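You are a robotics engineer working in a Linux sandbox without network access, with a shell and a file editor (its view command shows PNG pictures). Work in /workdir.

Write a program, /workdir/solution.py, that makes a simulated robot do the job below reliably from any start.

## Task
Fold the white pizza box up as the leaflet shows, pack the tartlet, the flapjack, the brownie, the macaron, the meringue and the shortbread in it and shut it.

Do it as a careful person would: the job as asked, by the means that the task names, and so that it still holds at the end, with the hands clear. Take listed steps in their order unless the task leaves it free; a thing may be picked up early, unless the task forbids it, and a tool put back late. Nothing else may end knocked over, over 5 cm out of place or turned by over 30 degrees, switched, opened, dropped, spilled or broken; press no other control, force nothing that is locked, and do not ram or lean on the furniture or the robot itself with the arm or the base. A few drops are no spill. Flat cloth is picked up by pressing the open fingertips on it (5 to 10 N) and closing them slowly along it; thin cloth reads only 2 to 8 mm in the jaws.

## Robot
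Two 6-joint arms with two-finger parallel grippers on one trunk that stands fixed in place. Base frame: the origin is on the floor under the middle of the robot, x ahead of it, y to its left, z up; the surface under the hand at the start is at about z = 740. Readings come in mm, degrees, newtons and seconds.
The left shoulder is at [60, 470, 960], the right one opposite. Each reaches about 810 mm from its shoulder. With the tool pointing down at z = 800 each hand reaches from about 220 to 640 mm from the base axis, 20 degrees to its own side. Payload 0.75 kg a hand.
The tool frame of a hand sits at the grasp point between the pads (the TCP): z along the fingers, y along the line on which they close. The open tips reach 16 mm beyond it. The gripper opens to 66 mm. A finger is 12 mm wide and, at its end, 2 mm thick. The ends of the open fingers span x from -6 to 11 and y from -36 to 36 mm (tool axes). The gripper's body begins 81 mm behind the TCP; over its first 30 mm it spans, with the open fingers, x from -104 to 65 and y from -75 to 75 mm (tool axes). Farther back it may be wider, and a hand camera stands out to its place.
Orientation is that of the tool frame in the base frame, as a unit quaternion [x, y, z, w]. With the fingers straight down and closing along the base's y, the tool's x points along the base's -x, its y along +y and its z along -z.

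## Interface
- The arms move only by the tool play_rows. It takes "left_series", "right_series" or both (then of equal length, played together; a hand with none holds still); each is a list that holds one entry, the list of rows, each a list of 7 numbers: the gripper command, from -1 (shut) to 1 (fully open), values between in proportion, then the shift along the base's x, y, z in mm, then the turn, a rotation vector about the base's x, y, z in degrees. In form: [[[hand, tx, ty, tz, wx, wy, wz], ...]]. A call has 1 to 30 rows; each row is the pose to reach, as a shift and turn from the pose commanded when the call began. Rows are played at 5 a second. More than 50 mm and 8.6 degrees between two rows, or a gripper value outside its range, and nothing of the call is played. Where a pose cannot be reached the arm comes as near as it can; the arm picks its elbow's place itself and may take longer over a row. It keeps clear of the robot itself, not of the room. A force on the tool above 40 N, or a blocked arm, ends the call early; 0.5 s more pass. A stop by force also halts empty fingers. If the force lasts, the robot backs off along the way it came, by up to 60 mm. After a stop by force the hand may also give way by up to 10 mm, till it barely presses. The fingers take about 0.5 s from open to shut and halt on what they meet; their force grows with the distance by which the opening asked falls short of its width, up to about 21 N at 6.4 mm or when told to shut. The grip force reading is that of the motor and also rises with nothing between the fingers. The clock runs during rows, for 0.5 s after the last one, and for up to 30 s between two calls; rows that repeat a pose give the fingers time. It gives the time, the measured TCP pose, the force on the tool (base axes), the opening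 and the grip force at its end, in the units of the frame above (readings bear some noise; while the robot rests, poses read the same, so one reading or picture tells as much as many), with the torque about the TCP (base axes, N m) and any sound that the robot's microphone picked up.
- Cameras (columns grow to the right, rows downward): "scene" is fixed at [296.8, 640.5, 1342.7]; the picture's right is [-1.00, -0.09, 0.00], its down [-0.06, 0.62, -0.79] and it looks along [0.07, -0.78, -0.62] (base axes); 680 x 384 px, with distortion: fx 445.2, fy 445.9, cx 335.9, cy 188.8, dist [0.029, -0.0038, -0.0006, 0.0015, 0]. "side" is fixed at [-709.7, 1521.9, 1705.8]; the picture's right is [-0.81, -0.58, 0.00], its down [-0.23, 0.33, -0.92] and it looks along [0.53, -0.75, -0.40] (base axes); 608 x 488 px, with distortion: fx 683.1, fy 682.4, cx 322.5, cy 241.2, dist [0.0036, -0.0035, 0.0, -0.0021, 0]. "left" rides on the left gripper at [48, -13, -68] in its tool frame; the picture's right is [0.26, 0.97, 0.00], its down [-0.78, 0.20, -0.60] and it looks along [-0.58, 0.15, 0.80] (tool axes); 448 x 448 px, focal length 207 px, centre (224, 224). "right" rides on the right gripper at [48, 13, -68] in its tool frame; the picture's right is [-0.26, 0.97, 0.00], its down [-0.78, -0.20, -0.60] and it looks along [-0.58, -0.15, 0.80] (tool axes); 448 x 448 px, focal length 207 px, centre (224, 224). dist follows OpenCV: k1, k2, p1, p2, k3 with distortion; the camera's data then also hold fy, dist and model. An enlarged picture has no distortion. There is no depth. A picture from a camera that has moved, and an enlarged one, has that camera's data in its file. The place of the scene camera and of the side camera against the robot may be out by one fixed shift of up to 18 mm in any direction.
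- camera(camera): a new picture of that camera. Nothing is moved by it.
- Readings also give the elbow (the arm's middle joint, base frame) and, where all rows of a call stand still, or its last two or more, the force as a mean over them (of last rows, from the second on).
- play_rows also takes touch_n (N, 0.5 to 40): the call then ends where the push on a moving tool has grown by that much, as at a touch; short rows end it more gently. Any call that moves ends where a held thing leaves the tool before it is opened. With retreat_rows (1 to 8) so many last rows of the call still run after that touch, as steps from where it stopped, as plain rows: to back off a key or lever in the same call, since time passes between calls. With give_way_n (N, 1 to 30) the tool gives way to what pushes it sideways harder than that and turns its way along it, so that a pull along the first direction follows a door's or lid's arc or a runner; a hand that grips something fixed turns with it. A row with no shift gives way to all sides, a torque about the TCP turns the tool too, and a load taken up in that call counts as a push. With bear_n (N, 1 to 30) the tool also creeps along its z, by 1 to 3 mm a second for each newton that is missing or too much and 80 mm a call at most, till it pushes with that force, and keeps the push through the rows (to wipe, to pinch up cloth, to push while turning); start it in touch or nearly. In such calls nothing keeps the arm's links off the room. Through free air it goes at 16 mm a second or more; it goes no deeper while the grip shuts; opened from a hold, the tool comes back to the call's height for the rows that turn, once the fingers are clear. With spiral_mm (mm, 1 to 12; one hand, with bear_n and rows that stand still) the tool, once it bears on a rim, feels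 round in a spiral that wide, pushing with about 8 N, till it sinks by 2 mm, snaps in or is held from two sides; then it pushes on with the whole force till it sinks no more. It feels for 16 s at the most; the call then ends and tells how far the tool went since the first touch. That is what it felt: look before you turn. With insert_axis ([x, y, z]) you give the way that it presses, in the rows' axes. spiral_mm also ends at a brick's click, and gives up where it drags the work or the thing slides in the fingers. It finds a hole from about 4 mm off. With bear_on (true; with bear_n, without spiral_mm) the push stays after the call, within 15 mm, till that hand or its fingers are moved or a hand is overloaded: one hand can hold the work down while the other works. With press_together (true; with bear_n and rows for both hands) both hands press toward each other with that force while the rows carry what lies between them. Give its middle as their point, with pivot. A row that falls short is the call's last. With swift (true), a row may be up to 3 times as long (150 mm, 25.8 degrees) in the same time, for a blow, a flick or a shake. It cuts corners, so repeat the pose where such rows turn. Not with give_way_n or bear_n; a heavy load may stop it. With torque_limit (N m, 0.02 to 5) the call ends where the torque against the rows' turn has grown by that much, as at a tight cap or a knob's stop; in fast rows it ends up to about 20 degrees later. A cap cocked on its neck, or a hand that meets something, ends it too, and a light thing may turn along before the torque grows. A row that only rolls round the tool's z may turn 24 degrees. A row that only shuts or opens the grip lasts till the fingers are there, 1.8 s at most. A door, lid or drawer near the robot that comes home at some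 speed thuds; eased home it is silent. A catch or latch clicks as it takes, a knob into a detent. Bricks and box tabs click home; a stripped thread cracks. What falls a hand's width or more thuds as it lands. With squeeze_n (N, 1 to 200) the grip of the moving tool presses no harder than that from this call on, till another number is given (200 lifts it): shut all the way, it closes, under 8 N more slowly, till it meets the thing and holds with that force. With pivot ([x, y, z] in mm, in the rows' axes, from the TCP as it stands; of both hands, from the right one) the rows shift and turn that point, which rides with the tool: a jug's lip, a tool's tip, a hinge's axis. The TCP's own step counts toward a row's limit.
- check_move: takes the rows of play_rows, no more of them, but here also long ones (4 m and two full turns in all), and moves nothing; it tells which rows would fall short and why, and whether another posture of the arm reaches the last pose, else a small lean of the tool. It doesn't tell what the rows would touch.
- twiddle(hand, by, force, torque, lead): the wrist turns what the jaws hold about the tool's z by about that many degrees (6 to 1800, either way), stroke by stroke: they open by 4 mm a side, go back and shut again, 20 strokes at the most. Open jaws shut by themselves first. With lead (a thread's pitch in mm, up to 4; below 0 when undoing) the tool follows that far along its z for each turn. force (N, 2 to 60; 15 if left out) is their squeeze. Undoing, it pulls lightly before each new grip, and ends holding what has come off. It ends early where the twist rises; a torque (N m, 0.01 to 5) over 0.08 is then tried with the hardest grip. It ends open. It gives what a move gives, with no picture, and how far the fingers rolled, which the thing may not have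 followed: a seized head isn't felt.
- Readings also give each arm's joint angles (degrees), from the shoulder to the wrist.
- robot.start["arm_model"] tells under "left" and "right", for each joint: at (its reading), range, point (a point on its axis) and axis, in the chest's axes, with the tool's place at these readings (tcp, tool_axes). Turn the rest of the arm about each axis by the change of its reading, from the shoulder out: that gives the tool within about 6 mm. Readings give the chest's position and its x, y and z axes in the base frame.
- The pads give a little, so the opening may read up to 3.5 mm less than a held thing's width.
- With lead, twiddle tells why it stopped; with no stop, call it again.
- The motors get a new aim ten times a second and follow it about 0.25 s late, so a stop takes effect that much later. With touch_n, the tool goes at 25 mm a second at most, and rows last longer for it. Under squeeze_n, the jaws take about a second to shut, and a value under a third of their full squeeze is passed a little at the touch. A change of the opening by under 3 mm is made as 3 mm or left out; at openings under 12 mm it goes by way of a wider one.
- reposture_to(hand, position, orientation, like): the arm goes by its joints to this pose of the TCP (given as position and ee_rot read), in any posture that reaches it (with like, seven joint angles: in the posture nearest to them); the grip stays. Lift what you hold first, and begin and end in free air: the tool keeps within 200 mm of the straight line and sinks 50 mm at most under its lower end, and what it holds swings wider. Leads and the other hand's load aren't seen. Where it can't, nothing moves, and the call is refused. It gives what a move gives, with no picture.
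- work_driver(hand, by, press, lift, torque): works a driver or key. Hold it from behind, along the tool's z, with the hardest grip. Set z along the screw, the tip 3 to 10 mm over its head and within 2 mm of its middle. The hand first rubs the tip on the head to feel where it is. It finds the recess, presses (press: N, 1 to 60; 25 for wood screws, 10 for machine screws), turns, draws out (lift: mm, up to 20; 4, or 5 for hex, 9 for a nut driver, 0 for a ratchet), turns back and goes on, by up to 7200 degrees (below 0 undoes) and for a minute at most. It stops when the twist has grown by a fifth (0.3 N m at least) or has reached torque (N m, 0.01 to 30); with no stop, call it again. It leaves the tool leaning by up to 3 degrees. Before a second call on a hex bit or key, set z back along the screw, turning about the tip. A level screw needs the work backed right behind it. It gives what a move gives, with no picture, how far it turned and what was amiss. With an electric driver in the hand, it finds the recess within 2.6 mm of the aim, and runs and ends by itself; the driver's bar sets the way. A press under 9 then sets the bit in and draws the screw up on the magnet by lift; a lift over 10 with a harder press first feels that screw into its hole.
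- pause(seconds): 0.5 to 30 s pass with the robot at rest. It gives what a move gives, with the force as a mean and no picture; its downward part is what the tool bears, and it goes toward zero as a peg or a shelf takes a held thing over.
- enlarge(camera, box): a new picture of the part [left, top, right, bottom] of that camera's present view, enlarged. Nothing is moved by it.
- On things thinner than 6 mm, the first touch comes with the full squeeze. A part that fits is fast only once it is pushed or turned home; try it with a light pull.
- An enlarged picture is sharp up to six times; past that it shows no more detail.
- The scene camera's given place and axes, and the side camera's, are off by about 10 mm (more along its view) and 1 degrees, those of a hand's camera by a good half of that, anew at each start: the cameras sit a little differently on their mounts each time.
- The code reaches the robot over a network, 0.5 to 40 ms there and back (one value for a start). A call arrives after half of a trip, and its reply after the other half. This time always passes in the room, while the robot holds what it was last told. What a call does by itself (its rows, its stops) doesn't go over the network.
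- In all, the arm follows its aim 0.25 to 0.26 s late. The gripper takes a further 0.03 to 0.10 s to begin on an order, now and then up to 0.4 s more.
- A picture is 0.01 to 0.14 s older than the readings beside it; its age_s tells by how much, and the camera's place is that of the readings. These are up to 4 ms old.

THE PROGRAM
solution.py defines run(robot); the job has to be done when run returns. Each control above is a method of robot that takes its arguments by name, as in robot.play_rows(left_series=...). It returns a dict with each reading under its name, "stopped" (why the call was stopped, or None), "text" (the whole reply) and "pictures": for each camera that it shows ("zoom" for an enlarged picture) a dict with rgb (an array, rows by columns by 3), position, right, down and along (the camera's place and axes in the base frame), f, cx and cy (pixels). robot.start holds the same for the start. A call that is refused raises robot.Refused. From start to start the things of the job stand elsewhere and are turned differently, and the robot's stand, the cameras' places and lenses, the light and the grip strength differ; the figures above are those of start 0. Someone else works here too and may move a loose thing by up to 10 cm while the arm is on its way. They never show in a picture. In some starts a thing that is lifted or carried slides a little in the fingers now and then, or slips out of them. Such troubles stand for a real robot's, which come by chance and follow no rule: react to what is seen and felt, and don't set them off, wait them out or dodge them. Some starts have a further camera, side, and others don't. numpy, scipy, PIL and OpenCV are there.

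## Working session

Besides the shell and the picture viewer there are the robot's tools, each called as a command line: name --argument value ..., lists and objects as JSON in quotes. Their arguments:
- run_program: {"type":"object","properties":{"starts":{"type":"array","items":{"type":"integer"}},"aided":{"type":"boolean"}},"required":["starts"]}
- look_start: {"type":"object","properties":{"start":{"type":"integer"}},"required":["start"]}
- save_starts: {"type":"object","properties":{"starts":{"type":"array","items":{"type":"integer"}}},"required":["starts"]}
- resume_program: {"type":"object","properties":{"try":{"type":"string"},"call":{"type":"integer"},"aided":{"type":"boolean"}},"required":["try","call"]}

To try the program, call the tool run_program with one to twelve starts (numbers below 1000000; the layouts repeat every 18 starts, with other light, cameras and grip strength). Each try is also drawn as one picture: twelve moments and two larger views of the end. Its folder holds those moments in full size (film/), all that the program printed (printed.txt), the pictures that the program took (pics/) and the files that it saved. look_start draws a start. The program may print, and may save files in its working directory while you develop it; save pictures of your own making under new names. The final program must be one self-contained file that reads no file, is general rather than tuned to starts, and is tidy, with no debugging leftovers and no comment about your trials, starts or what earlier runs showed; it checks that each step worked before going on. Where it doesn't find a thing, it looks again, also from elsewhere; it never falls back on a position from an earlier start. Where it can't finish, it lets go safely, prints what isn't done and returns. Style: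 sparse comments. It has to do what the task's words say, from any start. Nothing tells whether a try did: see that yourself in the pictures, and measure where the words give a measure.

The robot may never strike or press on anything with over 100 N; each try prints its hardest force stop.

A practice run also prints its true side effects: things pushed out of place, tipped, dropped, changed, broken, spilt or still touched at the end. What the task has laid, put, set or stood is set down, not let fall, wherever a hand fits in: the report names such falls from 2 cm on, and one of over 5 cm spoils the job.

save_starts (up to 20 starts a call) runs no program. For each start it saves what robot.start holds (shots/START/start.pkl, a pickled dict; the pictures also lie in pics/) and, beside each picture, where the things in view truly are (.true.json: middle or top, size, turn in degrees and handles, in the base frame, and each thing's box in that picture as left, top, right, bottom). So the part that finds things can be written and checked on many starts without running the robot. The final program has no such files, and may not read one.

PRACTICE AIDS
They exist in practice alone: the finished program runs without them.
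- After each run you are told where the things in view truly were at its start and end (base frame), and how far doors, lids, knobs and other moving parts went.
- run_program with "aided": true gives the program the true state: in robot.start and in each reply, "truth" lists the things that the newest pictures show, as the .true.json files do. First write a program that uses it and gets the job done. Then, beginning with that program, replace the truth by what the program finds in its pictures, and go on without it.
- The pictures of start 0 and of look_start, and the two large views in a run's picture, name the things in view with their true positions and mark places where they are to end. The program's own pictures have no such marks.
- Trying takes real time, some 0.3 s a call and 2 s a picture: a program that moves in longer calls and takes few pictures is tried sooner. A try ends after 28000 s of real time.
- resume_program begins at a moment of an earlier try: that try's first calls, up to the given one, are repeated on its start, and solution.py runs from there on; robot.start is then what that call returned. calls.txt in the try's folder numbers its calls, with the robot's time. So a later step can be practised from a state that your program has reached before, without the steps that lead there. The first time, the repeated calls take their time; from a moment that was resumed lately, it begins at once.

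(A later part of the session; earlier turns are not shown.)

View /workdir/v/m.png

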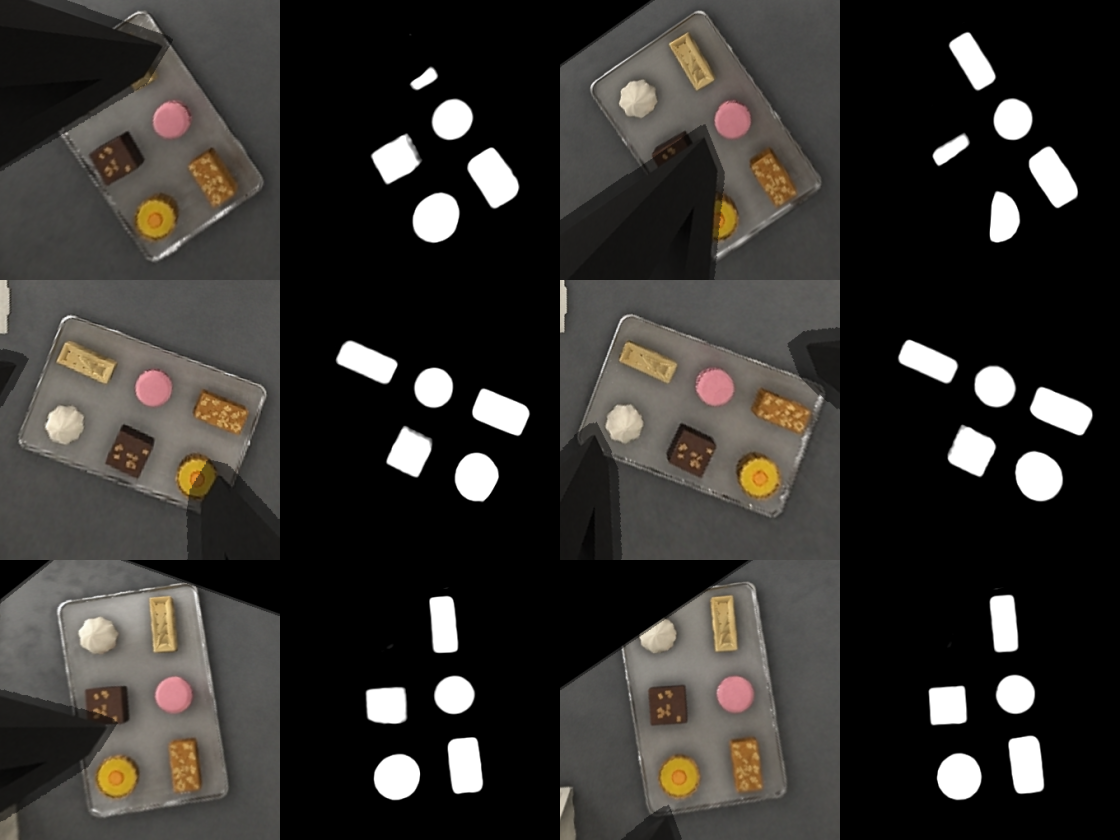

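```bash
cd /workdir; ls; ls p src; wc -l p/*.py src/prim1.py src/arm1.py; cat p/a_geo.py p/b_box.py
```

```text
Z.pkl
an1.py
an10.py
an2.py
an3.py
an4.py
an5.py
an6.py
an7.py
an8.py
an9.py
cal84.pkl
dbg_cal.py
fit5.pkl
lay.py
lib.py
lp.py
mk0.sh
mont.py
off.py
p
pics
rect.py
runs
shots
solution.py
src
start0
t1.py
t2.py
t3.py
t4.py
t5.py
t6.py
t7.py
t8.py
t9.py
tools_truth.py
truepose.npy
v
p:
a_geo.py
b_box.py
c_arm.py
d_see.py
e_cal.py
e_food.py
f_room.py

src:
arm0.py
arm1.py
exp0.py
geo0.py
kin0.py
prim0.py
prim1.py
start0.py
  100 p/a_geo.py
  111 p/b_box.py
  221 p/c_arm.py
  241 p/d_see.py
   55 p/e_cal.py
   62 p/e_food.py
   90 p/f_room.py
  206 src/prim1.py
  117 src/arm1.py
 1203 total
"""Fold a pizza box, pack six pastries in it and shut it. Lengths in mm, angles in degrees, forces in N."""
import cv2
import numpy as np
from scipy.optimize import least_squares
from scipy.spatial.transform import Rotation

X, Y, Z = np.eye(3)
TABLE = 740.0


class Failed(Exception):
    pass


class Blocked(Exception):
    pass


# ---------------------------------------------------------------- geometry

def rot(v):
    return cv2.Rodrigues(np.radians(np.asarray(v, float)))[0]


def rotvec(R):
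    return np.degrees(cv2.Rodrigues(np.ascontiguousarray(R))[0][:, 0])


def frame(R=None, p=(0, 0, 0)):
    T = np.eye(4)
    T[:3, 3] = p
    if R is not None:
        T[:3, :3] = R
    return T


def shift(x=0, y=0, z=0):
    return frame(None, (x, y, z))


def about(point, turn):
    R = rot(turn)
    return frame(R, point - R @ point)


def inv(T):
    return frame(T[:3, :3].T, -T[:3, 3] @ T[:3, :3])


def apply(T, points):
    return np.asarray(points, float) @ T[:3, :3].T + T[:3, 3]


def nudge(T, d):
    return frame(rot(d[3:]) @ T[:3, :3], T[:3, 3] + d[:3])


def delta(A, B):
    return np.r_[B[:3, 3] - A[:3, 3], rotvec(B[:3, :3] @ A[:3, :3].T)]


def gap(A, B):
    return np.linalg.norm(delta(A, B).reshape(2, 3), axis=1)


def blend(A, B, t):
    return nudge(A, t * delta(A, B))


def on_table(pose):
    return frame(rot(Z * pose[2]), (pose[0], pose[1], TABLE))


def cos(a):
    return np.cos(np.radians(a))


def sin(a):
    return np.sin(np.radians(a))


def ray(a):
    return np.array([cos(a), sin(a)])


def heading(v):
    return np.degrees(np.arctan2(v[1], v[0]))


def wrap(a):
    return (a + 180) % 360 - 180


def down(yaw=0):
    return rot(Z * yaw) @ np.diag([-1.0, 1, -1])


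def tip_pose(point, R, y=0):
    """The hand's pose that puts a fingertip, y to the side of its middle, at the point."""
    return frame(R, np.asarray(point, float) - y * R[:, 1])


# ---------------------------------------------------------------- the box
# Box frame: origin under the middle of the base, +x to the "near" side, +y to the lid.

CARD = 2.8


def mirrored(half):
    return half + [(-x, y) for x, y in half[::-1]]


def box_panels():
    """name: (parent, point on the crease, direction away from it, outline of the flat panel)"""
    panels = {
        'base': (None, None, None, mirrored([(101.5, -106.6), (101.5, 106.4)])),
        'front': ('base', (0, -106.6), -90, mirrored([(102.6, -154.6), (102.6, -106.6)])),
        'rim': ('front', (0, -154.6), -90, mirrored([(99, -161.4), (99, -154.6)])),
        'inner': ('rim', (0, -161.4), -90, mirrored([(40, -205.4), (41, -208.4), (70.5, -208.4), (71.5, -205.4),
                                                    (95.5, -205.4), (99, -161.4)])),
        'back': ('base', (0, 106.4), 90, mirrored([(101.6, 106.4), (101.6, 154.6)])),
        'lid': ('back', (0, 154.6), 90, mirrored([(98.3, 154.6), (98.3, 357.4)])),
        'flap': ('lid', (0, 357.4), 90, mirrored([(92.2, 357.4), (80.8, 397)])),
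    }
    halves = {
        'wall': ('base', (101.5, 0), 0, [(101.5, -103.2), (149.6, -103.2), (149.6, 103.2), (101.5, 103.2)]),
        'front ear': ('wall', (125, -103.2), -90, [(104.6, -161.7), (137.5, -161.7), (147.3, -142),
                                                  (147.3, -103.2), (104.6, -103.2)]),
        'back ear': ('wall', (125, 103.2), 90, [(104.8, 103.2), (147.8, 103.2), (147.8, 138.5),
                                                (137.8, 157.8), (105, 157.8)]),
        'wing': ('lid', (98.3, 270), 0, [(98.3, 160.4), (106.1, 162.4), (115, 169.2), (127.1, 185.5),
                                         (137.4, 204), (137.4, 335), (98.3, 350)]),
    }
    for side, s in (('near ', 1), ('far ', -1)):
        for name, (parent, (x, y), way, outline) in halves.items():
            panels[side + name] = (side + parent if parent == 'wall' else parent, (s * x, y),
                                   way or 90 - 90 * s, [(s * u, v) for u, v in outline[::s]])
    return panels


PANELS = box_panels()
NAMES = list(PANELS)
SLOTS = [[(x, -101.4), (x, -97.1), (x + 36.2, -97.1), (x + 36.2, -101.4)] for x in (37.8, -74)]
PLAN_SCALE, PLAN_ORIGIN = 4, np.array([155, 215])


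def plan_cell(points):
    return (np.asarray(points) + PLAN_ORIGIN) * PLAN_SCALE


def box_plan():
    plan = np.full((620 * PLAN_SCALE, 310 * PLAN_SCALE), -1, np.int8)
    shapes = [(k, PANELS[name][3]) for k, name in enumerate(NAMES)] + [(-1, slot) for slot in SLOTS]
    for k, outline in shapes:
        cv2.fillPoly(plan, [np.int32(plan_cell(outline) * 8 - 4)], k, shift=3)
    return plan


PLAN = box_plan()


def panel_at(points):
    cell = np.clip(plan_cell(points), 0, np.array(PLAN.shape[::-1]) - 1).astype(int)
    return PLAN[cell[..., 1], cell[..., 0]]


def box_edges(step=5):
    """Points along the edges of both faces of all panels: panel, point, direction, is it a crease."""
    rows = []
    for k, outline in [(k, PANELS[name][3]) for k, name in enumerate(NAMES)] + [(0, slot) for slot in SLOTS]:
        outline = np.array(outline, float)
        for a, b in zip(outline, np.roll(outline, -1, 0)):
            length = np.linalg.norm(b - a)
            n, d = int(length / step), (b - a) / length
            for t in (np.arange(n) + .5) / max(n, 1):
                p = a + t * (b - a)
                crease = panel_at(p + .8 * np.array([d[1], -d[0]])) >= 0
                rows += [(k, *p, z, *d, 0, crease) for z in (0, CARD)]
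    rows = np.array(rows)
    return rows[:, 0].astype(int), rows[:, 1:4], rows[:, 4:7], rows[:, 7] > 0


EDGE_PANEL, EDGE_POINT, EDGE_WAY, EDGE_CREASE = box_edges()


def panel_frames(angles, base=np.eye(4)):
    frames = {'base': base}
    for name, (parent, point, way, _) in list(PANELS.items())[1:]:
        a = angles.get(name, 0)
        frames[name] = frames[parent]
        if a:
            frames[name] = frames[name] @ about(np.array([*point, CARD / 2]), a * np.array([sin(way), -cos(way), 0]))
    return frames


def hangs_on(name, others):
    return name is not None and (name in others or hangs_on(PANELS[name][0], others))


def cast(frames, origin, rays):
    """What each ray meets first: its depth, and whether that is a white face."""
    start = np.einsum('ki,kij->kj', origin - frames[:, :3, 3], frames[:, :3, :3])[:, None]
    way = np.einsum('ni,kij->knj', rays, frames[:, :3, :3])
    t = np.sort([(z - start[..., 2]) / (way[..., 2] + 1e-9) for z in (0, CARD)], axis=0)
    depth, face = np.full(t[0].shape, np.inf), None
    for part in (1, .67, .33, 0):
        d = t[0] + part * (t[1] - t[0])
        face = (panel_at(start[..., :2] + d[..., None] * way[..., :2]) == np.arange(len(frames))[:, None]) & (d > 0)
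        depth[face] = d[face]
    first, n = depth.argmin(0), np.arange(len(rays))
    return depth[first, n], face[first, n]
```

```bash
cd /workdir; cat p/c_arm.py
```

```text
# ---------------------------------------------------------------- the arms

JOINTS = [0, 1, 3, 4, 5, 6]
STIFFNESS = np.array([1.5, 4.8, 4.0, 1.0, 1.9, .3])    # N m per degree
SAG = np.array([0, -.14, -.16, -.7, -.4, 0])           # degrees per N m of own weight
FRICTION = np.array([.26, .17, .2, .22, .18, .33])     # degrees
LOAD_FRICTION = np.array([0, .078, .11, 0, 0, 0])      # degrees per N m
TIPS = shift(3, 0, 16)    # a hand's pose is that of the point between its fingertips
WRIST, NEAREST, REACH = 216, 150, 592


class Chain:
    def __init__(self, start, name):
        model = start['arm_model'][name]
        chest = frame(Rotation.from_matrix(np.array(start['chest axes']).T).as_matrix(), start['chest position'])
        self.at, self.range = np.array(model['at'])[JOINTS], np.array(model['range'])[JOINTS]
        self.points = apply(chest, model['point'])[JOINTS]
        axes = np.array(model['axis'])[JOINTS] @ chest[:3, :3].T
        self.axes = axes / np.linalg.norm(axes, axis=1)[:, None]
        self.tool = chest @ frame(Rotation.from_matrix(np.array(model['tool_axes']).T).as_matrix(), model['tcp'])
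        self.shoulder = self.points[1]

    def links(self, q):
        T, points, axes = np.eye(4), [], []
        for point, axis, turn in zip(self.points, self.axes, q - self.at):
            points.append(T[:3, :3] @ point + T[:3, 3])
            axes.append(T[:3, :3] @ axis)
            T = T @ about(point, axis * turn)
        return T @ self.tool, np.array(points), np.array(axes)

    def pose(self, q):
        return self.links(q)[0]

    def jacobian(self, q):
        T, points, axes = self.links(q)
        return T, np.vstack([np.radians(np.cross(axes, T[:3, 3] - points)).T, axes.T])

    def weight(self, q):
        T, p, axes = self.links(q)
        mass = np.array([.79, .32, .41, .12, .62])
        centre = np.array([.3 * p[1] + .7 * p[2], .65 * p[2] + .35 * p[4], .17 * p[2] + .83 * p[4],
                           *apply(T, [(0, 0, -160), (-25, 0, -100)])])
        arm = np.einsum('jk,k,jki->ji', np.triu(np.ones((6, 5)), -1), mass, centre[None] - p[:, None])
        return 9.81e-3 * (arm[:, 0] * axes[:, 1] - arm[:, 1] * axes[:, 0])

    def solve(self, T, q):
        q, weights = np.array(q, float), np.array([1, 1, 1, 3, 3, 3])
        for _ in range(40):
            now, J = self.jacobian(q)
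            e, J = delta(now, T), J * weights[:, None]
            if abs(e).max() < .02:
                break
            d = np.linalg.solve(J.T @ J + .02 * np.eye(6), J.T @ (e * weights))
            q = np.clip(q + d * min(1, 20 / (abs(d).max() + 1e-9)), *self.range.T)
        return q


class Link:
    """Passes calls to the robot and keeps its last readings."""

    def __init__(self, robot):
        self.robot, self.last = robot, robot.start

    def __call__(self, control, **arguments):
        reply = getattr(self.robot, control)(**arguments)
        if 'right_position' in reply:
            self.last = reply
        return reply


class Arm:
    """Moves the true tool: undoes the joints' offsets, and leads the soft joints by their sag, friction and load."""

    def __init__(self, link, name):
        self.link, self.name = link, name
        self.chain = Chain(link.last, name)
        self.shoulder = self.chain.shoulder
        self.nominal_mount = inv(self.read() @ TIPS) @ camera_pose(link.last['pictures'][name])
        self.calibrate(np.zeros(18))
        self.opening, self.trim, self.slip = self.width, np.zeros((2, 6)), np.zeros(6)
        self.command, self.loaded, self.goal, self.planned = None, False, self.pose, self.joints

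    def calibrate(self, errors):
        self.errors, self.offsets = errors, errors[:6]
        self.base = shift(*errors[6:9]) @ about(self.shoulder, errors[9:12])
        self.mount = nudge(self.nominal_mount, errors[12:])

    def read(self):
        last = self.link.last
        return frame(Rotation.from_quat(last[self.name + '_ee_rot']).as_matrix(), last[self.name + '_position'])

    @property
    def joints(self):
        q = np.array(self.link.last[self.name + '_joint angles'])[JOINTS]
        T, J = self.chain.jacobian(q)
        return q + np.linalg.solve(J.T @ J + np.eye(6), J.T @ delta(T, self.read()))

    @property
    def pose(self):
        return self.pose_at(self.joints)

    @property
    def width(self):
        return self.link.last[self.name + '_width']

    @property
    def force(self):
        return np.array(self.link.last[self.name + '_ft_force'])

    def pose_at(self, q):
        return self.base @ self.chain.pose(q + self.offsets) @ TIPS

    def joints_for(self, T, near):
        return self.chain.solve(inv(self.base) @ T @ inv(TIPS), near + self.offsets) - self.offsets

    def roll(self, T):
        wrist = apply(T, (0, 0, -WRIST))
        return wrap(heading(wrist - self.shoulder) - heading((T[1, 1] - T[0, 0], -T[1, 0] - T[0, 1])))

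    def posture(self, T):
        sign = self.chain.axes[0, 2]
        bearing = heading(apply(T, (0, 0, -WRIST)) - self.shoulder)
        return self.joints_for(T, np.array([sign * bearing, 20, 80, 0, 80, np.clip(sign * self.roll(T), -170, 170)]))

    def slack(self, T):
        """How far the wrist is from the limits of its reach, for one pose or many."""
        wrist = T[..., :3, 3] - WRIST * T[..., :3, 2] - self.shoulder
        return np.minimum(REACH - np.linalg.norm(wrist, axis=-1), np.linalg.norm(wrist[..., :2], axis=-1) - NEAREST)

    def resync(self):
        """Gives the robot a known commanded pose again; only in free air."""
        target = shift(z=6) @ self.read()
        like = np.insert(self.posture(self.pose), 2, 0)
        like[6] += 360 * np.round((self.joints[5] - like[6]) / 360)
        self.link('reposture_to', hand=self.name, position=target[:3, 3].tolist(),
                  orientation=Rotation.from_matrix(target[:3, :3]).as_quat().tolist(),
                  like=like.tolist())
        self.command, self.synced, self.loaded, self.goal = target, True, False, self.pose

    def lead(self, q, torque=0):
        weight = self.chain.weight(q)
        return SAG * weight + (FRICTION + LOAD_FRICTION * abs(weight - torque)) * self.slip + torque / STIFFNESS

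    def play(self, poses, openings=None, push=(0, 0, 0), finger=0, **options):
        """Follows the poses, pushing with the given force at the given fingertip (-1, 0 or 1)."""
        if self.command is None:
            self.resync()
        push = np.broadcast_to(np.asarray(push, float), (len(poses), 3))
        openings = np.broadcast_to(np.clip(self.opening if openings is None else openings, 0, 66), len(poses))
        loaded, before = bool(push.any()), self.joints
        q = self.planned if loaded and self.loaded else before
        rows, last, travel = [], self.command, np.zeros(6)
        limit = np.array([48, 8.3]) * (3 if options.get('swift') else 1)
        for T, force, opening in zip(poses, push, openings):
            d = self.joints_for(T, q) - q
            q, travel = q + d, np.where(travel * d < 0, 0, travel) + d
            self.slip = np.sign(d) + (self.slip - np.sign(d)) * np.exp(-abs(d) / (.25 if loaded else .06))
            J = self.chain.jacobian(q)[1]
            moment = np.cross(T[:3, :3] @ apply(TIPS, Y * finger * opening / 2), force)
            torque = (np.degrees(J[:3].T @ force) + J[3:].T @ moment) / 1000
            aim = q + self.lead(q, torque) + self.trim[0] * (1 - self.slip) / 2 + self.trim[1] * (1 + self.slip) / 2
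            target = self.chain.pose(aim)
            n = int(max(1, *np.ceil(gap(last, target) / limit)))
            rows += [(blend(last, target, k / n), self.opening + (opening - self.opening) * k / n)
                     for k in range(1, n + 1)]
            last, self.opening = target, float(opening)
        self.planned, self.goal, self.loaded = q, poses[-1], loaded
        self.send(rows, options)
        if not loaded:
            q = self.joints
            if abs(q - self.planned).max() > 15:
                self.lose('astray')
            self.trim *= np.exp(-abs(q - before) / 30)
            miss = np.clip(aim - q - self.lead(q), -1, 1)
            for k, way in enumerate((-1, 1)):
                self.trim[k] += np.where((self.slip * way > .7) & (travel * way > .08), .7 * (miss - self.trim[k]), 0)
        return self.link.last

    def send(self, rows, options):
        for k in range(0, len(rows), 30):
            series = [[w / 33 - 1, *delta(self.command, T).tolist()] for T, w in rows[k:k + 30]]
            reply = self.link('play_rows', **{self.name + '_series': [series]}, **options)
            self.command = rows[k:k + 30][-1][0]
            if reply['stopped'] or 'measured one' in reply['text']:
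                self.lose(reply['stopped'] or 'out of reach')

    def lose(self, why):
        self.command, self.planned, self.goal = self.read(), self.joints, self.pose
        self.synced = self.loaded = False
        raise Blocked(f'{self.name} arm: {why}')

    def go(self, T, opening=None, step=30, turn=7, hold=0, **options):
        n = int(max(1, *np.ceil(gap(self.goal, T) / (step, turn))))
        return self.play([blend(self.goal, T, min(k / n, 1)) for k in range(1, n + 1 + hold)], opening, **options)

    def rise(self, height, **options):
        return self.go(shift(z=height) @ self.goal, **options)

    def fly(self, T, opening=None, speed=2):
        """A move in free air: straight for the tool, and by the joints for its turn."""
        if self.command is None or not self.synced:
            self.resync()
        start, q = self.pose, self.joints
        turn = self.posture(T) - q
        n = int(max(abs(turn).max() / 7.5, gap(start, T)[0] / 35) / speed) + 1
        poses = [frame(self.pose_at(q + t * turn)[:3, :3], start[:3, 3] + t * (T[:3, 3] - start[:3, 3]))
                 for t in np.arange(1, n + 1) / n]
        self.play(poses, opening, **({'swift': True} if speed > 1 else {}))

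    def settle(self, tries=2, tolerance=1):
        for _ in range(tries):
            miss = gap(self.pose, self.goal)
            if miss[0] < tolerance and miss[1] < .4 * tolerance:
                break
            self.play([self.goal])

    def look(self):
        self.link('pause', seconds=.7)
        return View(self, self.link('camera', camera=self.name)['pictures'][self.name])
```

```bash
cd /workdir; cat p/d_see.py p/e_cal.py
```

```text
# ---------------------------------------------------------------- pictures

FINGER = np.array([(5.1, 0, 0), (-5.1, 0, 0), (5.1, 2.2, 0), (-5.1, 2.2, 0), (15.5, 6, -54), (17, 20, -54),
                   (26, 8, -66), (26, 45, -66), (-29, 8, -70), (-29, 22, -70), (-22, 8, -88), (15, 8, -88),
                   (-22, 45, -88), (15, 45, -88)])
BEAM, BEAM_HEIGHTS = 172, (800, 835)    # the front of the beam that carries the arms
BINS = 16


def camera_pose(picture):
    axes = np.array([picture['right'], picture['down'], picture['along']]).T
    return frame(Rotation.from_matrix(axes).as_matrix(), picture['position'])


def sample(image, uv):
    flat = np.float32(uv).reshape(-1, uv.shape[-2], 2)
    return cv2.remap(image, flat, None, cv2.INTER_LINEAR, borderMode=cv2.BORDER_REPLICATE).reshape(uv.shape[:-1])


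class View:
    """A hand camera's picture with the arm's joints at that moment."""

    def __init__(self, arm, picture):
        self.arm, self.joints, self.width = arm, arm.joints, arm.width
        self.rgb, self.f = picture['rgb'], picture['f']
        self.centre = np.array([picture['cx'], picture['cy']]) - .5
        self.log = cv2.GaussianBlur(np.log(np.float32(self.rgb).mean(2) + 10), (0, 0), .8)
        self.hide_robot()
        self.cast = np.median(chroma(self.rgb[:len(self.rgb) // 2:4, ::4]).reshape(-1, 2), 0)

    @property
    def pose(self):
        return self.arm.pose_at(self.joints) @ self.arm.mount

    def hide_robot(self, margin=5):
        camera, (rows, columns) = self.pose, self.log.shape
        rays = self.rays(np.indices((columns, rows)).T.reshape(-1, 2), camera)
        slope = (rays[:, 0] / np.maximum(-rays[:, 2], 1e-3)).reshape(rows, columns)
        beam = camera[0, 3] + np.minimum(*(slope * max(camera[2, 3] - z, 0) for z in BEAM_HEIGHTS)) < BEAM + margin
        mask = np.ones((rows, columns), np.uint8)
        mask[3:-3, 3:-3] = beam[3:-3, 3:-3]
        fingers = np.zeros_like(mask)
        for side in (1, -1):
            for part in (FINGER[:6], FINGER[[0, 1, 2, 3, 4, 5, 8, 9]], FINGER[4:]):
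                uv = self.project((part + (0, self.width / 2, 0)) * (1, side, 1), self.arm.mount)
                cv2.fillConvexPoly(fingers, cv2.convexHull(np.int32(np.clip(uv, -3000, 3000))), 1)
        self.hidden = np.float32(mask | cv2.dilate(fingers, np.ones((2 * margin + 1,) * 2, np.uint8)))

    def project(self, points, camera):
        local = (points - camera[:3, 3]) @ camera[:3, :3]
        return self.f * local[..., :2] / np.maximum(local[..., 2:], 1e-3) + self.centre

    def rays(self, uv, camera):
        return np.c_[(uv - self.centre) / self.f, np.ones(len(uv))] @ camera[:3, :3].T

    def normals(self, points, ways, camera):
        uv = self.project(points, camera)
        along = self.project(points + ways, camera) - uv
        length = np.linalg.norm(along, axis=1) + 1e-9
        return uv, np.c_[along[:, 1], -along[:, 0]] / length[:, None], length

    def from_above(self, corner, size, scale, height, camera=None):
        """The picture laid on a level plane (rows along x), and where it is seen."""
        grid = np.stack(np.meshgrid(*[c + (np.arange(n) + .5) * scale for c, n in zip(corner, size)],
                                    [height], indexing='ij'), -1)[:, :, 0]
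        uv = np.float32(np.clip(self.project(grid, self.pose if camera is None else camera), -9, 999))
        return cv2.remap(self.rgb, uv, None, cv2.INTER_LINEAR), sample(self.hidden, uv) < .1

    def find_edges(self, uv, normals, reach, image=None):
        """How far along each normal the nearest strong step from light to dark lies, and how strong it is."""
        k = np.arange(-reach - 1, reach + 1.1, .5)
        path = uv[:, None] + k[:, None] * normals[:, None]
        profile = sample(self.log if image is None else image, path)
        fall, k = profile[:, :-2] - profile[:, 2:], k[1:-1]
        if image is None:
            fall *= sample(self.hidden, path[:, 1:-1]) < .5
        best = (np.minimum(fall, .25) * np.exp(-.5 * (k / reach) ** 2) + .05 * fall).argmax(1)
        n = np.arange(len(uv))
        for _ in range(4):
            i = np.clip(best, 1, len(k) - 2)
            a, b, c = fall[n, i - 1], fall[n, i], fall[n, i + 1]
            best = i + (c > b) - (a > b)
        return k[i] + .25 * np.clip((a - c) / np.minimum(a - 2 * b + c, -1e-6), -1, 1), b

    def edge_maps(self, spread):
        gx, gy = (cv2.Sobel(self.log, cv2.CV_32F, *d) / 8 for d in ((1, 0), (0, 1)))
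        kernel, maps = cv2.getStructuringElement(cv2.MORPH_ELLIPSE, (2 * spread + 1,) * 2), []
        for a in np.arange(BINS) * 360 / BINS:
            fall = np.float32(-gx * cos(a) - gy * sin(a) - abs(gy * cos(a) - gx * sin(a)))
            fall = np.clip(fall * 10, 0, 1) * (1 - self.hidden)
            maps.append((cv2.GaussianBlur(cv2.dilate(fall, kernel), (0, 0), .5 * spread) - .3) * (1 - self.hidden))
        return np.array(maps)


def edge_support(maps, uv, normals):
    cell = np.clip(uv + .5, 0, np.array(maps.shape[:0:-1]) - 1).astype(int)
    return maps[np.round(heading(normals.T) * BINS / 360).astype(int) % BINS, cell[..., 1], cell[..., 0]]


def stacked(angles, pose):
    return np.array(list(panel_frames(angles, on_table(pose)).values()))


def edge_points(frames, index):
    own = frames[EDGE_PANEL[index]]
    return np.einsum('nij,nj->ni', own[:, :3, :3], EDGE_POINT[index]) + own[:, :3, 3]


def visible_edges(view, camera, frames, panels):
    """The edge points that part white card from something dark: index, pixel, normal to the dark side, weight."""
    index = np.flatnonzero(np.isin(EDGE_PANEL, [NAMES.index(name) for name in panels]))
    points = edge_points(frames, index)
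    ways = np.einsum('nij,nj->ni', frames[EDGE_PANEL[index], :3, :3], EDGE_WAY[index])
    uv, normals, length = view.normals(points, ways, camera)
    depth = (points - camera[:3, 3]) @ camera[:3, 2]
    keep = (depth > 20) & (length > .25) & (sample(view.hidden, np.clip(uv, -9, 999)[None])[0] < .1)
    index, uv, normals, depth, length = (a[keep] for a in (index, uv, normals, depth, length))
    hits, faces = cast(frames, camera[:3, 3], view.rays(np.r_[uv - .5 * normals, uv + .5 * normals], camera))
    hits, faces = hits.reshape(2, -1), faces.reshape(2, -1)
    keep = (faces[0] != faces[1]) & (abs(hits - depth).min(0) < 2 + .015 * depth) & (hits.min(0) > .95 * depth - 3)
    keep &= ~EDGE_CREASE[index] | np.isinf(hits.max(0))
    return index[keep], uv[keep], (normals * np.where(faces[0], 1, -1)[:, None])[keep], np.minimum(length, 1.5)[keep]


def robust_step(residuals, x, spread, scale, origin=0):
    """Some reweighted Gauss-Newton steps with a prior; gives x, the residuals and the information matrix."""
    prior = np.diag(1 / spread ** 2)
    e = residuals(x)
    J = np.stack([(residuals(x + h) - e) / .01 for h in np.eye(len(x)) * .01], 1)
    for k in range(3):
        s = max(scale / (2 + k), .7)
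        w = 1 / (1 + (e / s) ** 2) ** 2 / s ** 2 / 3
        information = J.T @ (J * w[:, None]) + prior
        d = np.linalg.solve(information, J.T @ (w * e) + prior @ (x - origin))
        x, e = x - d, e - J @ d
    return x, e, information


class Sighting:
    """The box's edges fitted to one view. doubts: the creases to be measured, with how far each may be off."""

    def __init__(self, view, pose, angles, doubts, pose_doubt, camera_doubt=(1, .3), reaches=(6, 4, 3, 2), search=True):
        self.view, self.pose, self.angles = view, np.array(pose, float), dict(angles)
        self.camera = view.pose
        if search:
            maps = view.edge_maps(2)
            self.search_pose(maps, [name for name, d in doubts.items() if d > 4], pose_doubt)
            for name in NAMES:
                if doubts.get(name, 0) > 2:
                    self.search_angle(maps, name, doubts)
        self.refine(doubts, pose_doubt, camera_doubt, reaches)

    def search_pose(self, maps, loose, doubt):
        panels = [name for name in NAMES if not hangs_on(name, loose)]
        frames = stacked(self.angles, self.pose)
        index, _, normals, weight = visible_edges(self.view, self.camera, frames, panels)
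        if len(index) < 10:
            return
        thin = slice(None, None, len(index) // 200 + 1)
        points, normals, weight = edge_points(frames, index[thin]), normals[thin], weight[thin]
        pivot = np.r_[points[:, :2].mean(0), 0]
        steps = np.arange(-2.5 * doubt[0], 2.5 * doubt[0] + .1, max(1.5, doubt[0] / 6))
        moves = np.stack(np.meshgrid(steps, steps, [0]), -1).reshape(-1, 3)
        best = -np.inf
        for turn in np.arange(-2.5 * doubt[1], 2.5 * doubt[1] + .1, max(1, doubt[1] / 3)):
            T = about(pivot, Z * turn)
            uv = self.view.project(apply(T, points) + moves[:, None], self.camera)
            score = edge_support(maps, uv, normals) @ weight - (moves ** 2).sum(1) / doubt[0] ** 2 - (turn / doubt[1]) ** 2
            if score.max() > best:
                best = score.max()
                found = np.r_[(apply(T, (*self.pose[:2], 0)) + moves[score.argmax()])[:2], self.pose[2] + turn]
        self.pose = found

    def search_angle(self, maps, name, doubts):
        later = [n for n, d in doubts.items() if d > 4 and n != name and hangs_on(n, [name])]
        panels = [n for n in NAMES if hangs_on(n, [name]) and not hangs_on(n, later)]
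        guess, doubt = self.angles.get(name, 0), doubts[name]
        tries = np.arange(max(guess - 2.5 * doubt, -1), min(guess + 2.5 * doubt, 150), 1.2 if name in ('back', 'lid') else 2.5)
        scores = []
        for angle in tries:
            frames = stacked({**self.angles, name: angle}, self.pose)
            _, uv, normals, weight = visible_edges(self.view, self.camera, frames, panels)
            scores.append(edge_support(maps, uv, normals) @ weight - ((angle - guess) / doubt) ** 2)
        self.angles[name] = tries[np.argmax(scores)]

    def refine(self, doubts, pose_doubt, camera_doubt, reaches):
        view, free = self.view, list(doubts)
        spread = np.r_[np.repeat(camera_doubt, 3), pose_doubt[0], pose_doubt[0], pose_doubt[1], [doubts[n] for n in free]]
        x = origin = np.r_[np.zeros(6), self.pose, [self.angles.get(n, 0) for n in free]]

        def state(x):
            return nudge(self.camera, x[:6]), stacked({**self.angles, **dict(zip(free, x[9:]))}, x[6:9])

        def residuals(x):
            camera, frames = state(x)
            return (view.project(edge_points(frames, index[good]), camera) * normals[good]).sum(1) - target[good]

        self.fits, self.seen, self.doubt = np.zeros(len(NAMES)), np.zeros(len(NAMES)), dict(doubts)
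        self.covariance = np.diag(spread ** 2)
        for reach in reaches:
            index, uv, normals, _ = visible_edges(view, *state(x), NAMES)
            if len(index) < 10:
                return
            along, strength = view.find_edges(uv, normals, reach)
            good, target = strength > .06, (uv * normals).sum(1) + along
            x, e, information = robust_step(residuals, x, spread, reach, origin)
        self.camera, self.pose, self.covariance = state(x)[0], x[6:9], np.linalg.inv(information)
        self.angles.update(zip(free, x[9:]))
        self.doubt = dict(zip(free, np.sqrt(np.diag(self.covariance)[9:])))
        self.seen = np.bincount(EDGE_PANEL[index], minlength=len(NAMES))
        self.fits = np.bincount(EDGE_PANEL[index[good][abs(e) < 1.3]], minlength=len(NAMES))

    def agreement(self, *panels):
        k = [NAMES.index(name) for name in panels or NAMES]
        return self.fits[k].sum() / (self.seen[k].sum() + 4)


def find_blank(view):
    """Likely poses of the flat blank anywhere on the table: white inside its outline and dark around it."""
    corner, scale = np.array([-200, -1100]), 5
    rgb, seen = view.from_above(corner, (230, 340), scale, TABLE)
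    light = np.log(np.float32(rgb).min(2) + 10)
    if seen[70:140].sum() < 500:
        return []
    dark, white = np.percentile(light[70:140][seen[70:140]], (20, 90))
    light = np.float32(np.clip(4 * (light - dark) / (white - dark) - 2, -1, 1) * seen)
    grid = np.stack(np.meshgrid(*[np.arange(-70, 71) * scale] * 2, [0], indexing='ij'), -1)[:, :, 0]
    found = []
    for yaw in range(120, 241, 4):
        inside = np.uint8(panel_at((grid @ rot(Z * yaw))[..., :2] + (0, 95)) >= 0)
        template = np.float32(2.5 * inside - 1.5 * cv2.dilate(inside, np.ones((11, 11), np.uint8)))
        score = cv2.matchTemplate(light, template, cv2.TM_CCORR)
        for cell in np.argwhere(score == cv2.dilate(score, np.ones((15, 15), np.uint8))):
            found.append((score[tuple(cell)], *(corner + (cell + 70.5) * scale - 95 * ray(yaw + 90)), yaw))
    poses = []
    for pose in np.array(sorted(found, reverse=True))[:60, 1:]:
        if all(np.linalg.norm(pose[:2] - other[:2]) > 70 for other in poses):
            poses.append(pose)
    return poses[:3]


# ---------------------------------------------------------------- calibration

ERROR_SPREAD = np.repeat([3, 3, 10, 1, 6, .8], 3)
# point of the blank, distance, lean, roll
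VANTAGES = {
    'right': [((0, 70), 340, (0, 0), 0), ((0, 0), 270, (25, 0), 60), ((0, -60), 240, (5, 22), 110),
              ((0, 230), 250, (-15, 15), 40), ((0, 290), 230, (0, -25), -30), ((0, 220), 260, (30, -10), -110),
              ((0, -60), 250, (20, 25), -70), ((0, -120), 220, (0, -20), -10), ((0, 130), 290, (-20, 0), 10)],
    'left': [((0, -40), 340, (0, 0), 0), ((0, -100), 250, (25, 20), 60), ((0, -120), 230, (30, 0), 110),
             ((0, -130), 220, (10, -20), 20), ((0, -100), 250, (35, -15), -60), ((0, -130), 230, (25, 15), -110),
             ((0, -140), 190, (20, 25), -20), ((0, -60), 290, (10, -10), 10)],
}


def rough_sighting(view, guess, doubt):
    """The camera's place against the flat blank, for an arm that isn't calibrated yet; None if it isn't seen."""
    def fit(pose, doubt):
        reaches = [r for r in (25, 20, 12, 8, 5, 3, 2) if r < 2 * doubt]
        return Sighting(view, pose, {}, {}, (.01, .01), (doubt, doubt / 3), reaches, search=False)

    view.hide_robot(15)
    if guess is not None:
        sighting = fit(guess, doubt)
        if sighting.agreement() > .7:
            return sighting
    good = [s for s in (fit(pose, 15) for pose in find_blank(view)) if s.agreement() > .65]
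    return max(good, key=lambda s: s.fits.sum(), default=None)


def fit_errors(arms, sightings, pose):
    """Fits the arms' errors and the blank's pose to the sightings; gives that pose and each one's misfit in mm."""
    floor = np.diag(np.repeat([.3, .08], 3) ** 2)
    data = [(s.view, inv(on_table(s.pose)) @ s.camera,
             np.linalg.cholesky(np.linalg.inv(s.covariance[:6, :6] / 6 + floor)).T) for s in sightings]

    def residuals(x):
        for arm, errors in zip(arms, x[3:].reshape(-1, 18)):
            arm.calibrate(errors)
        misfit = [weight @ delta(on_table(x) @ camera, view.pose) for view, camera, weight in data]
        return np.r_[np.concatenate(misfit), x[3:] / np.tile(ERROR_SPREAD, len(arms))]

    x = np.concatenate([pose] + [arm.errors for arm in arms])
    for k in range(4):
        e = residuals(x)
        J = np.stack([(residuals(x + h) - e) / .01 for h in np.eye(len(x)) * .01], 1)
        w = np.ones(len(e))
        if k > 1:
            w[:6 * len(data)] = np.repeat(1 / (1 + (e[:6 * len(data)].reshape(-1, 6) ** 2).sum(1) / 30), 6)
        x = x - np.linalg.solve(J.T @ (J * w[:, None]), J.T @ (w * e))
    misfit = np.linalg.norm(residuals(x)[:6 * len(data)].reshape(-1, 6), axis=1)
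    for arm in arms:
        arm.goal = arm.pose
    return x[:3], misfit
```

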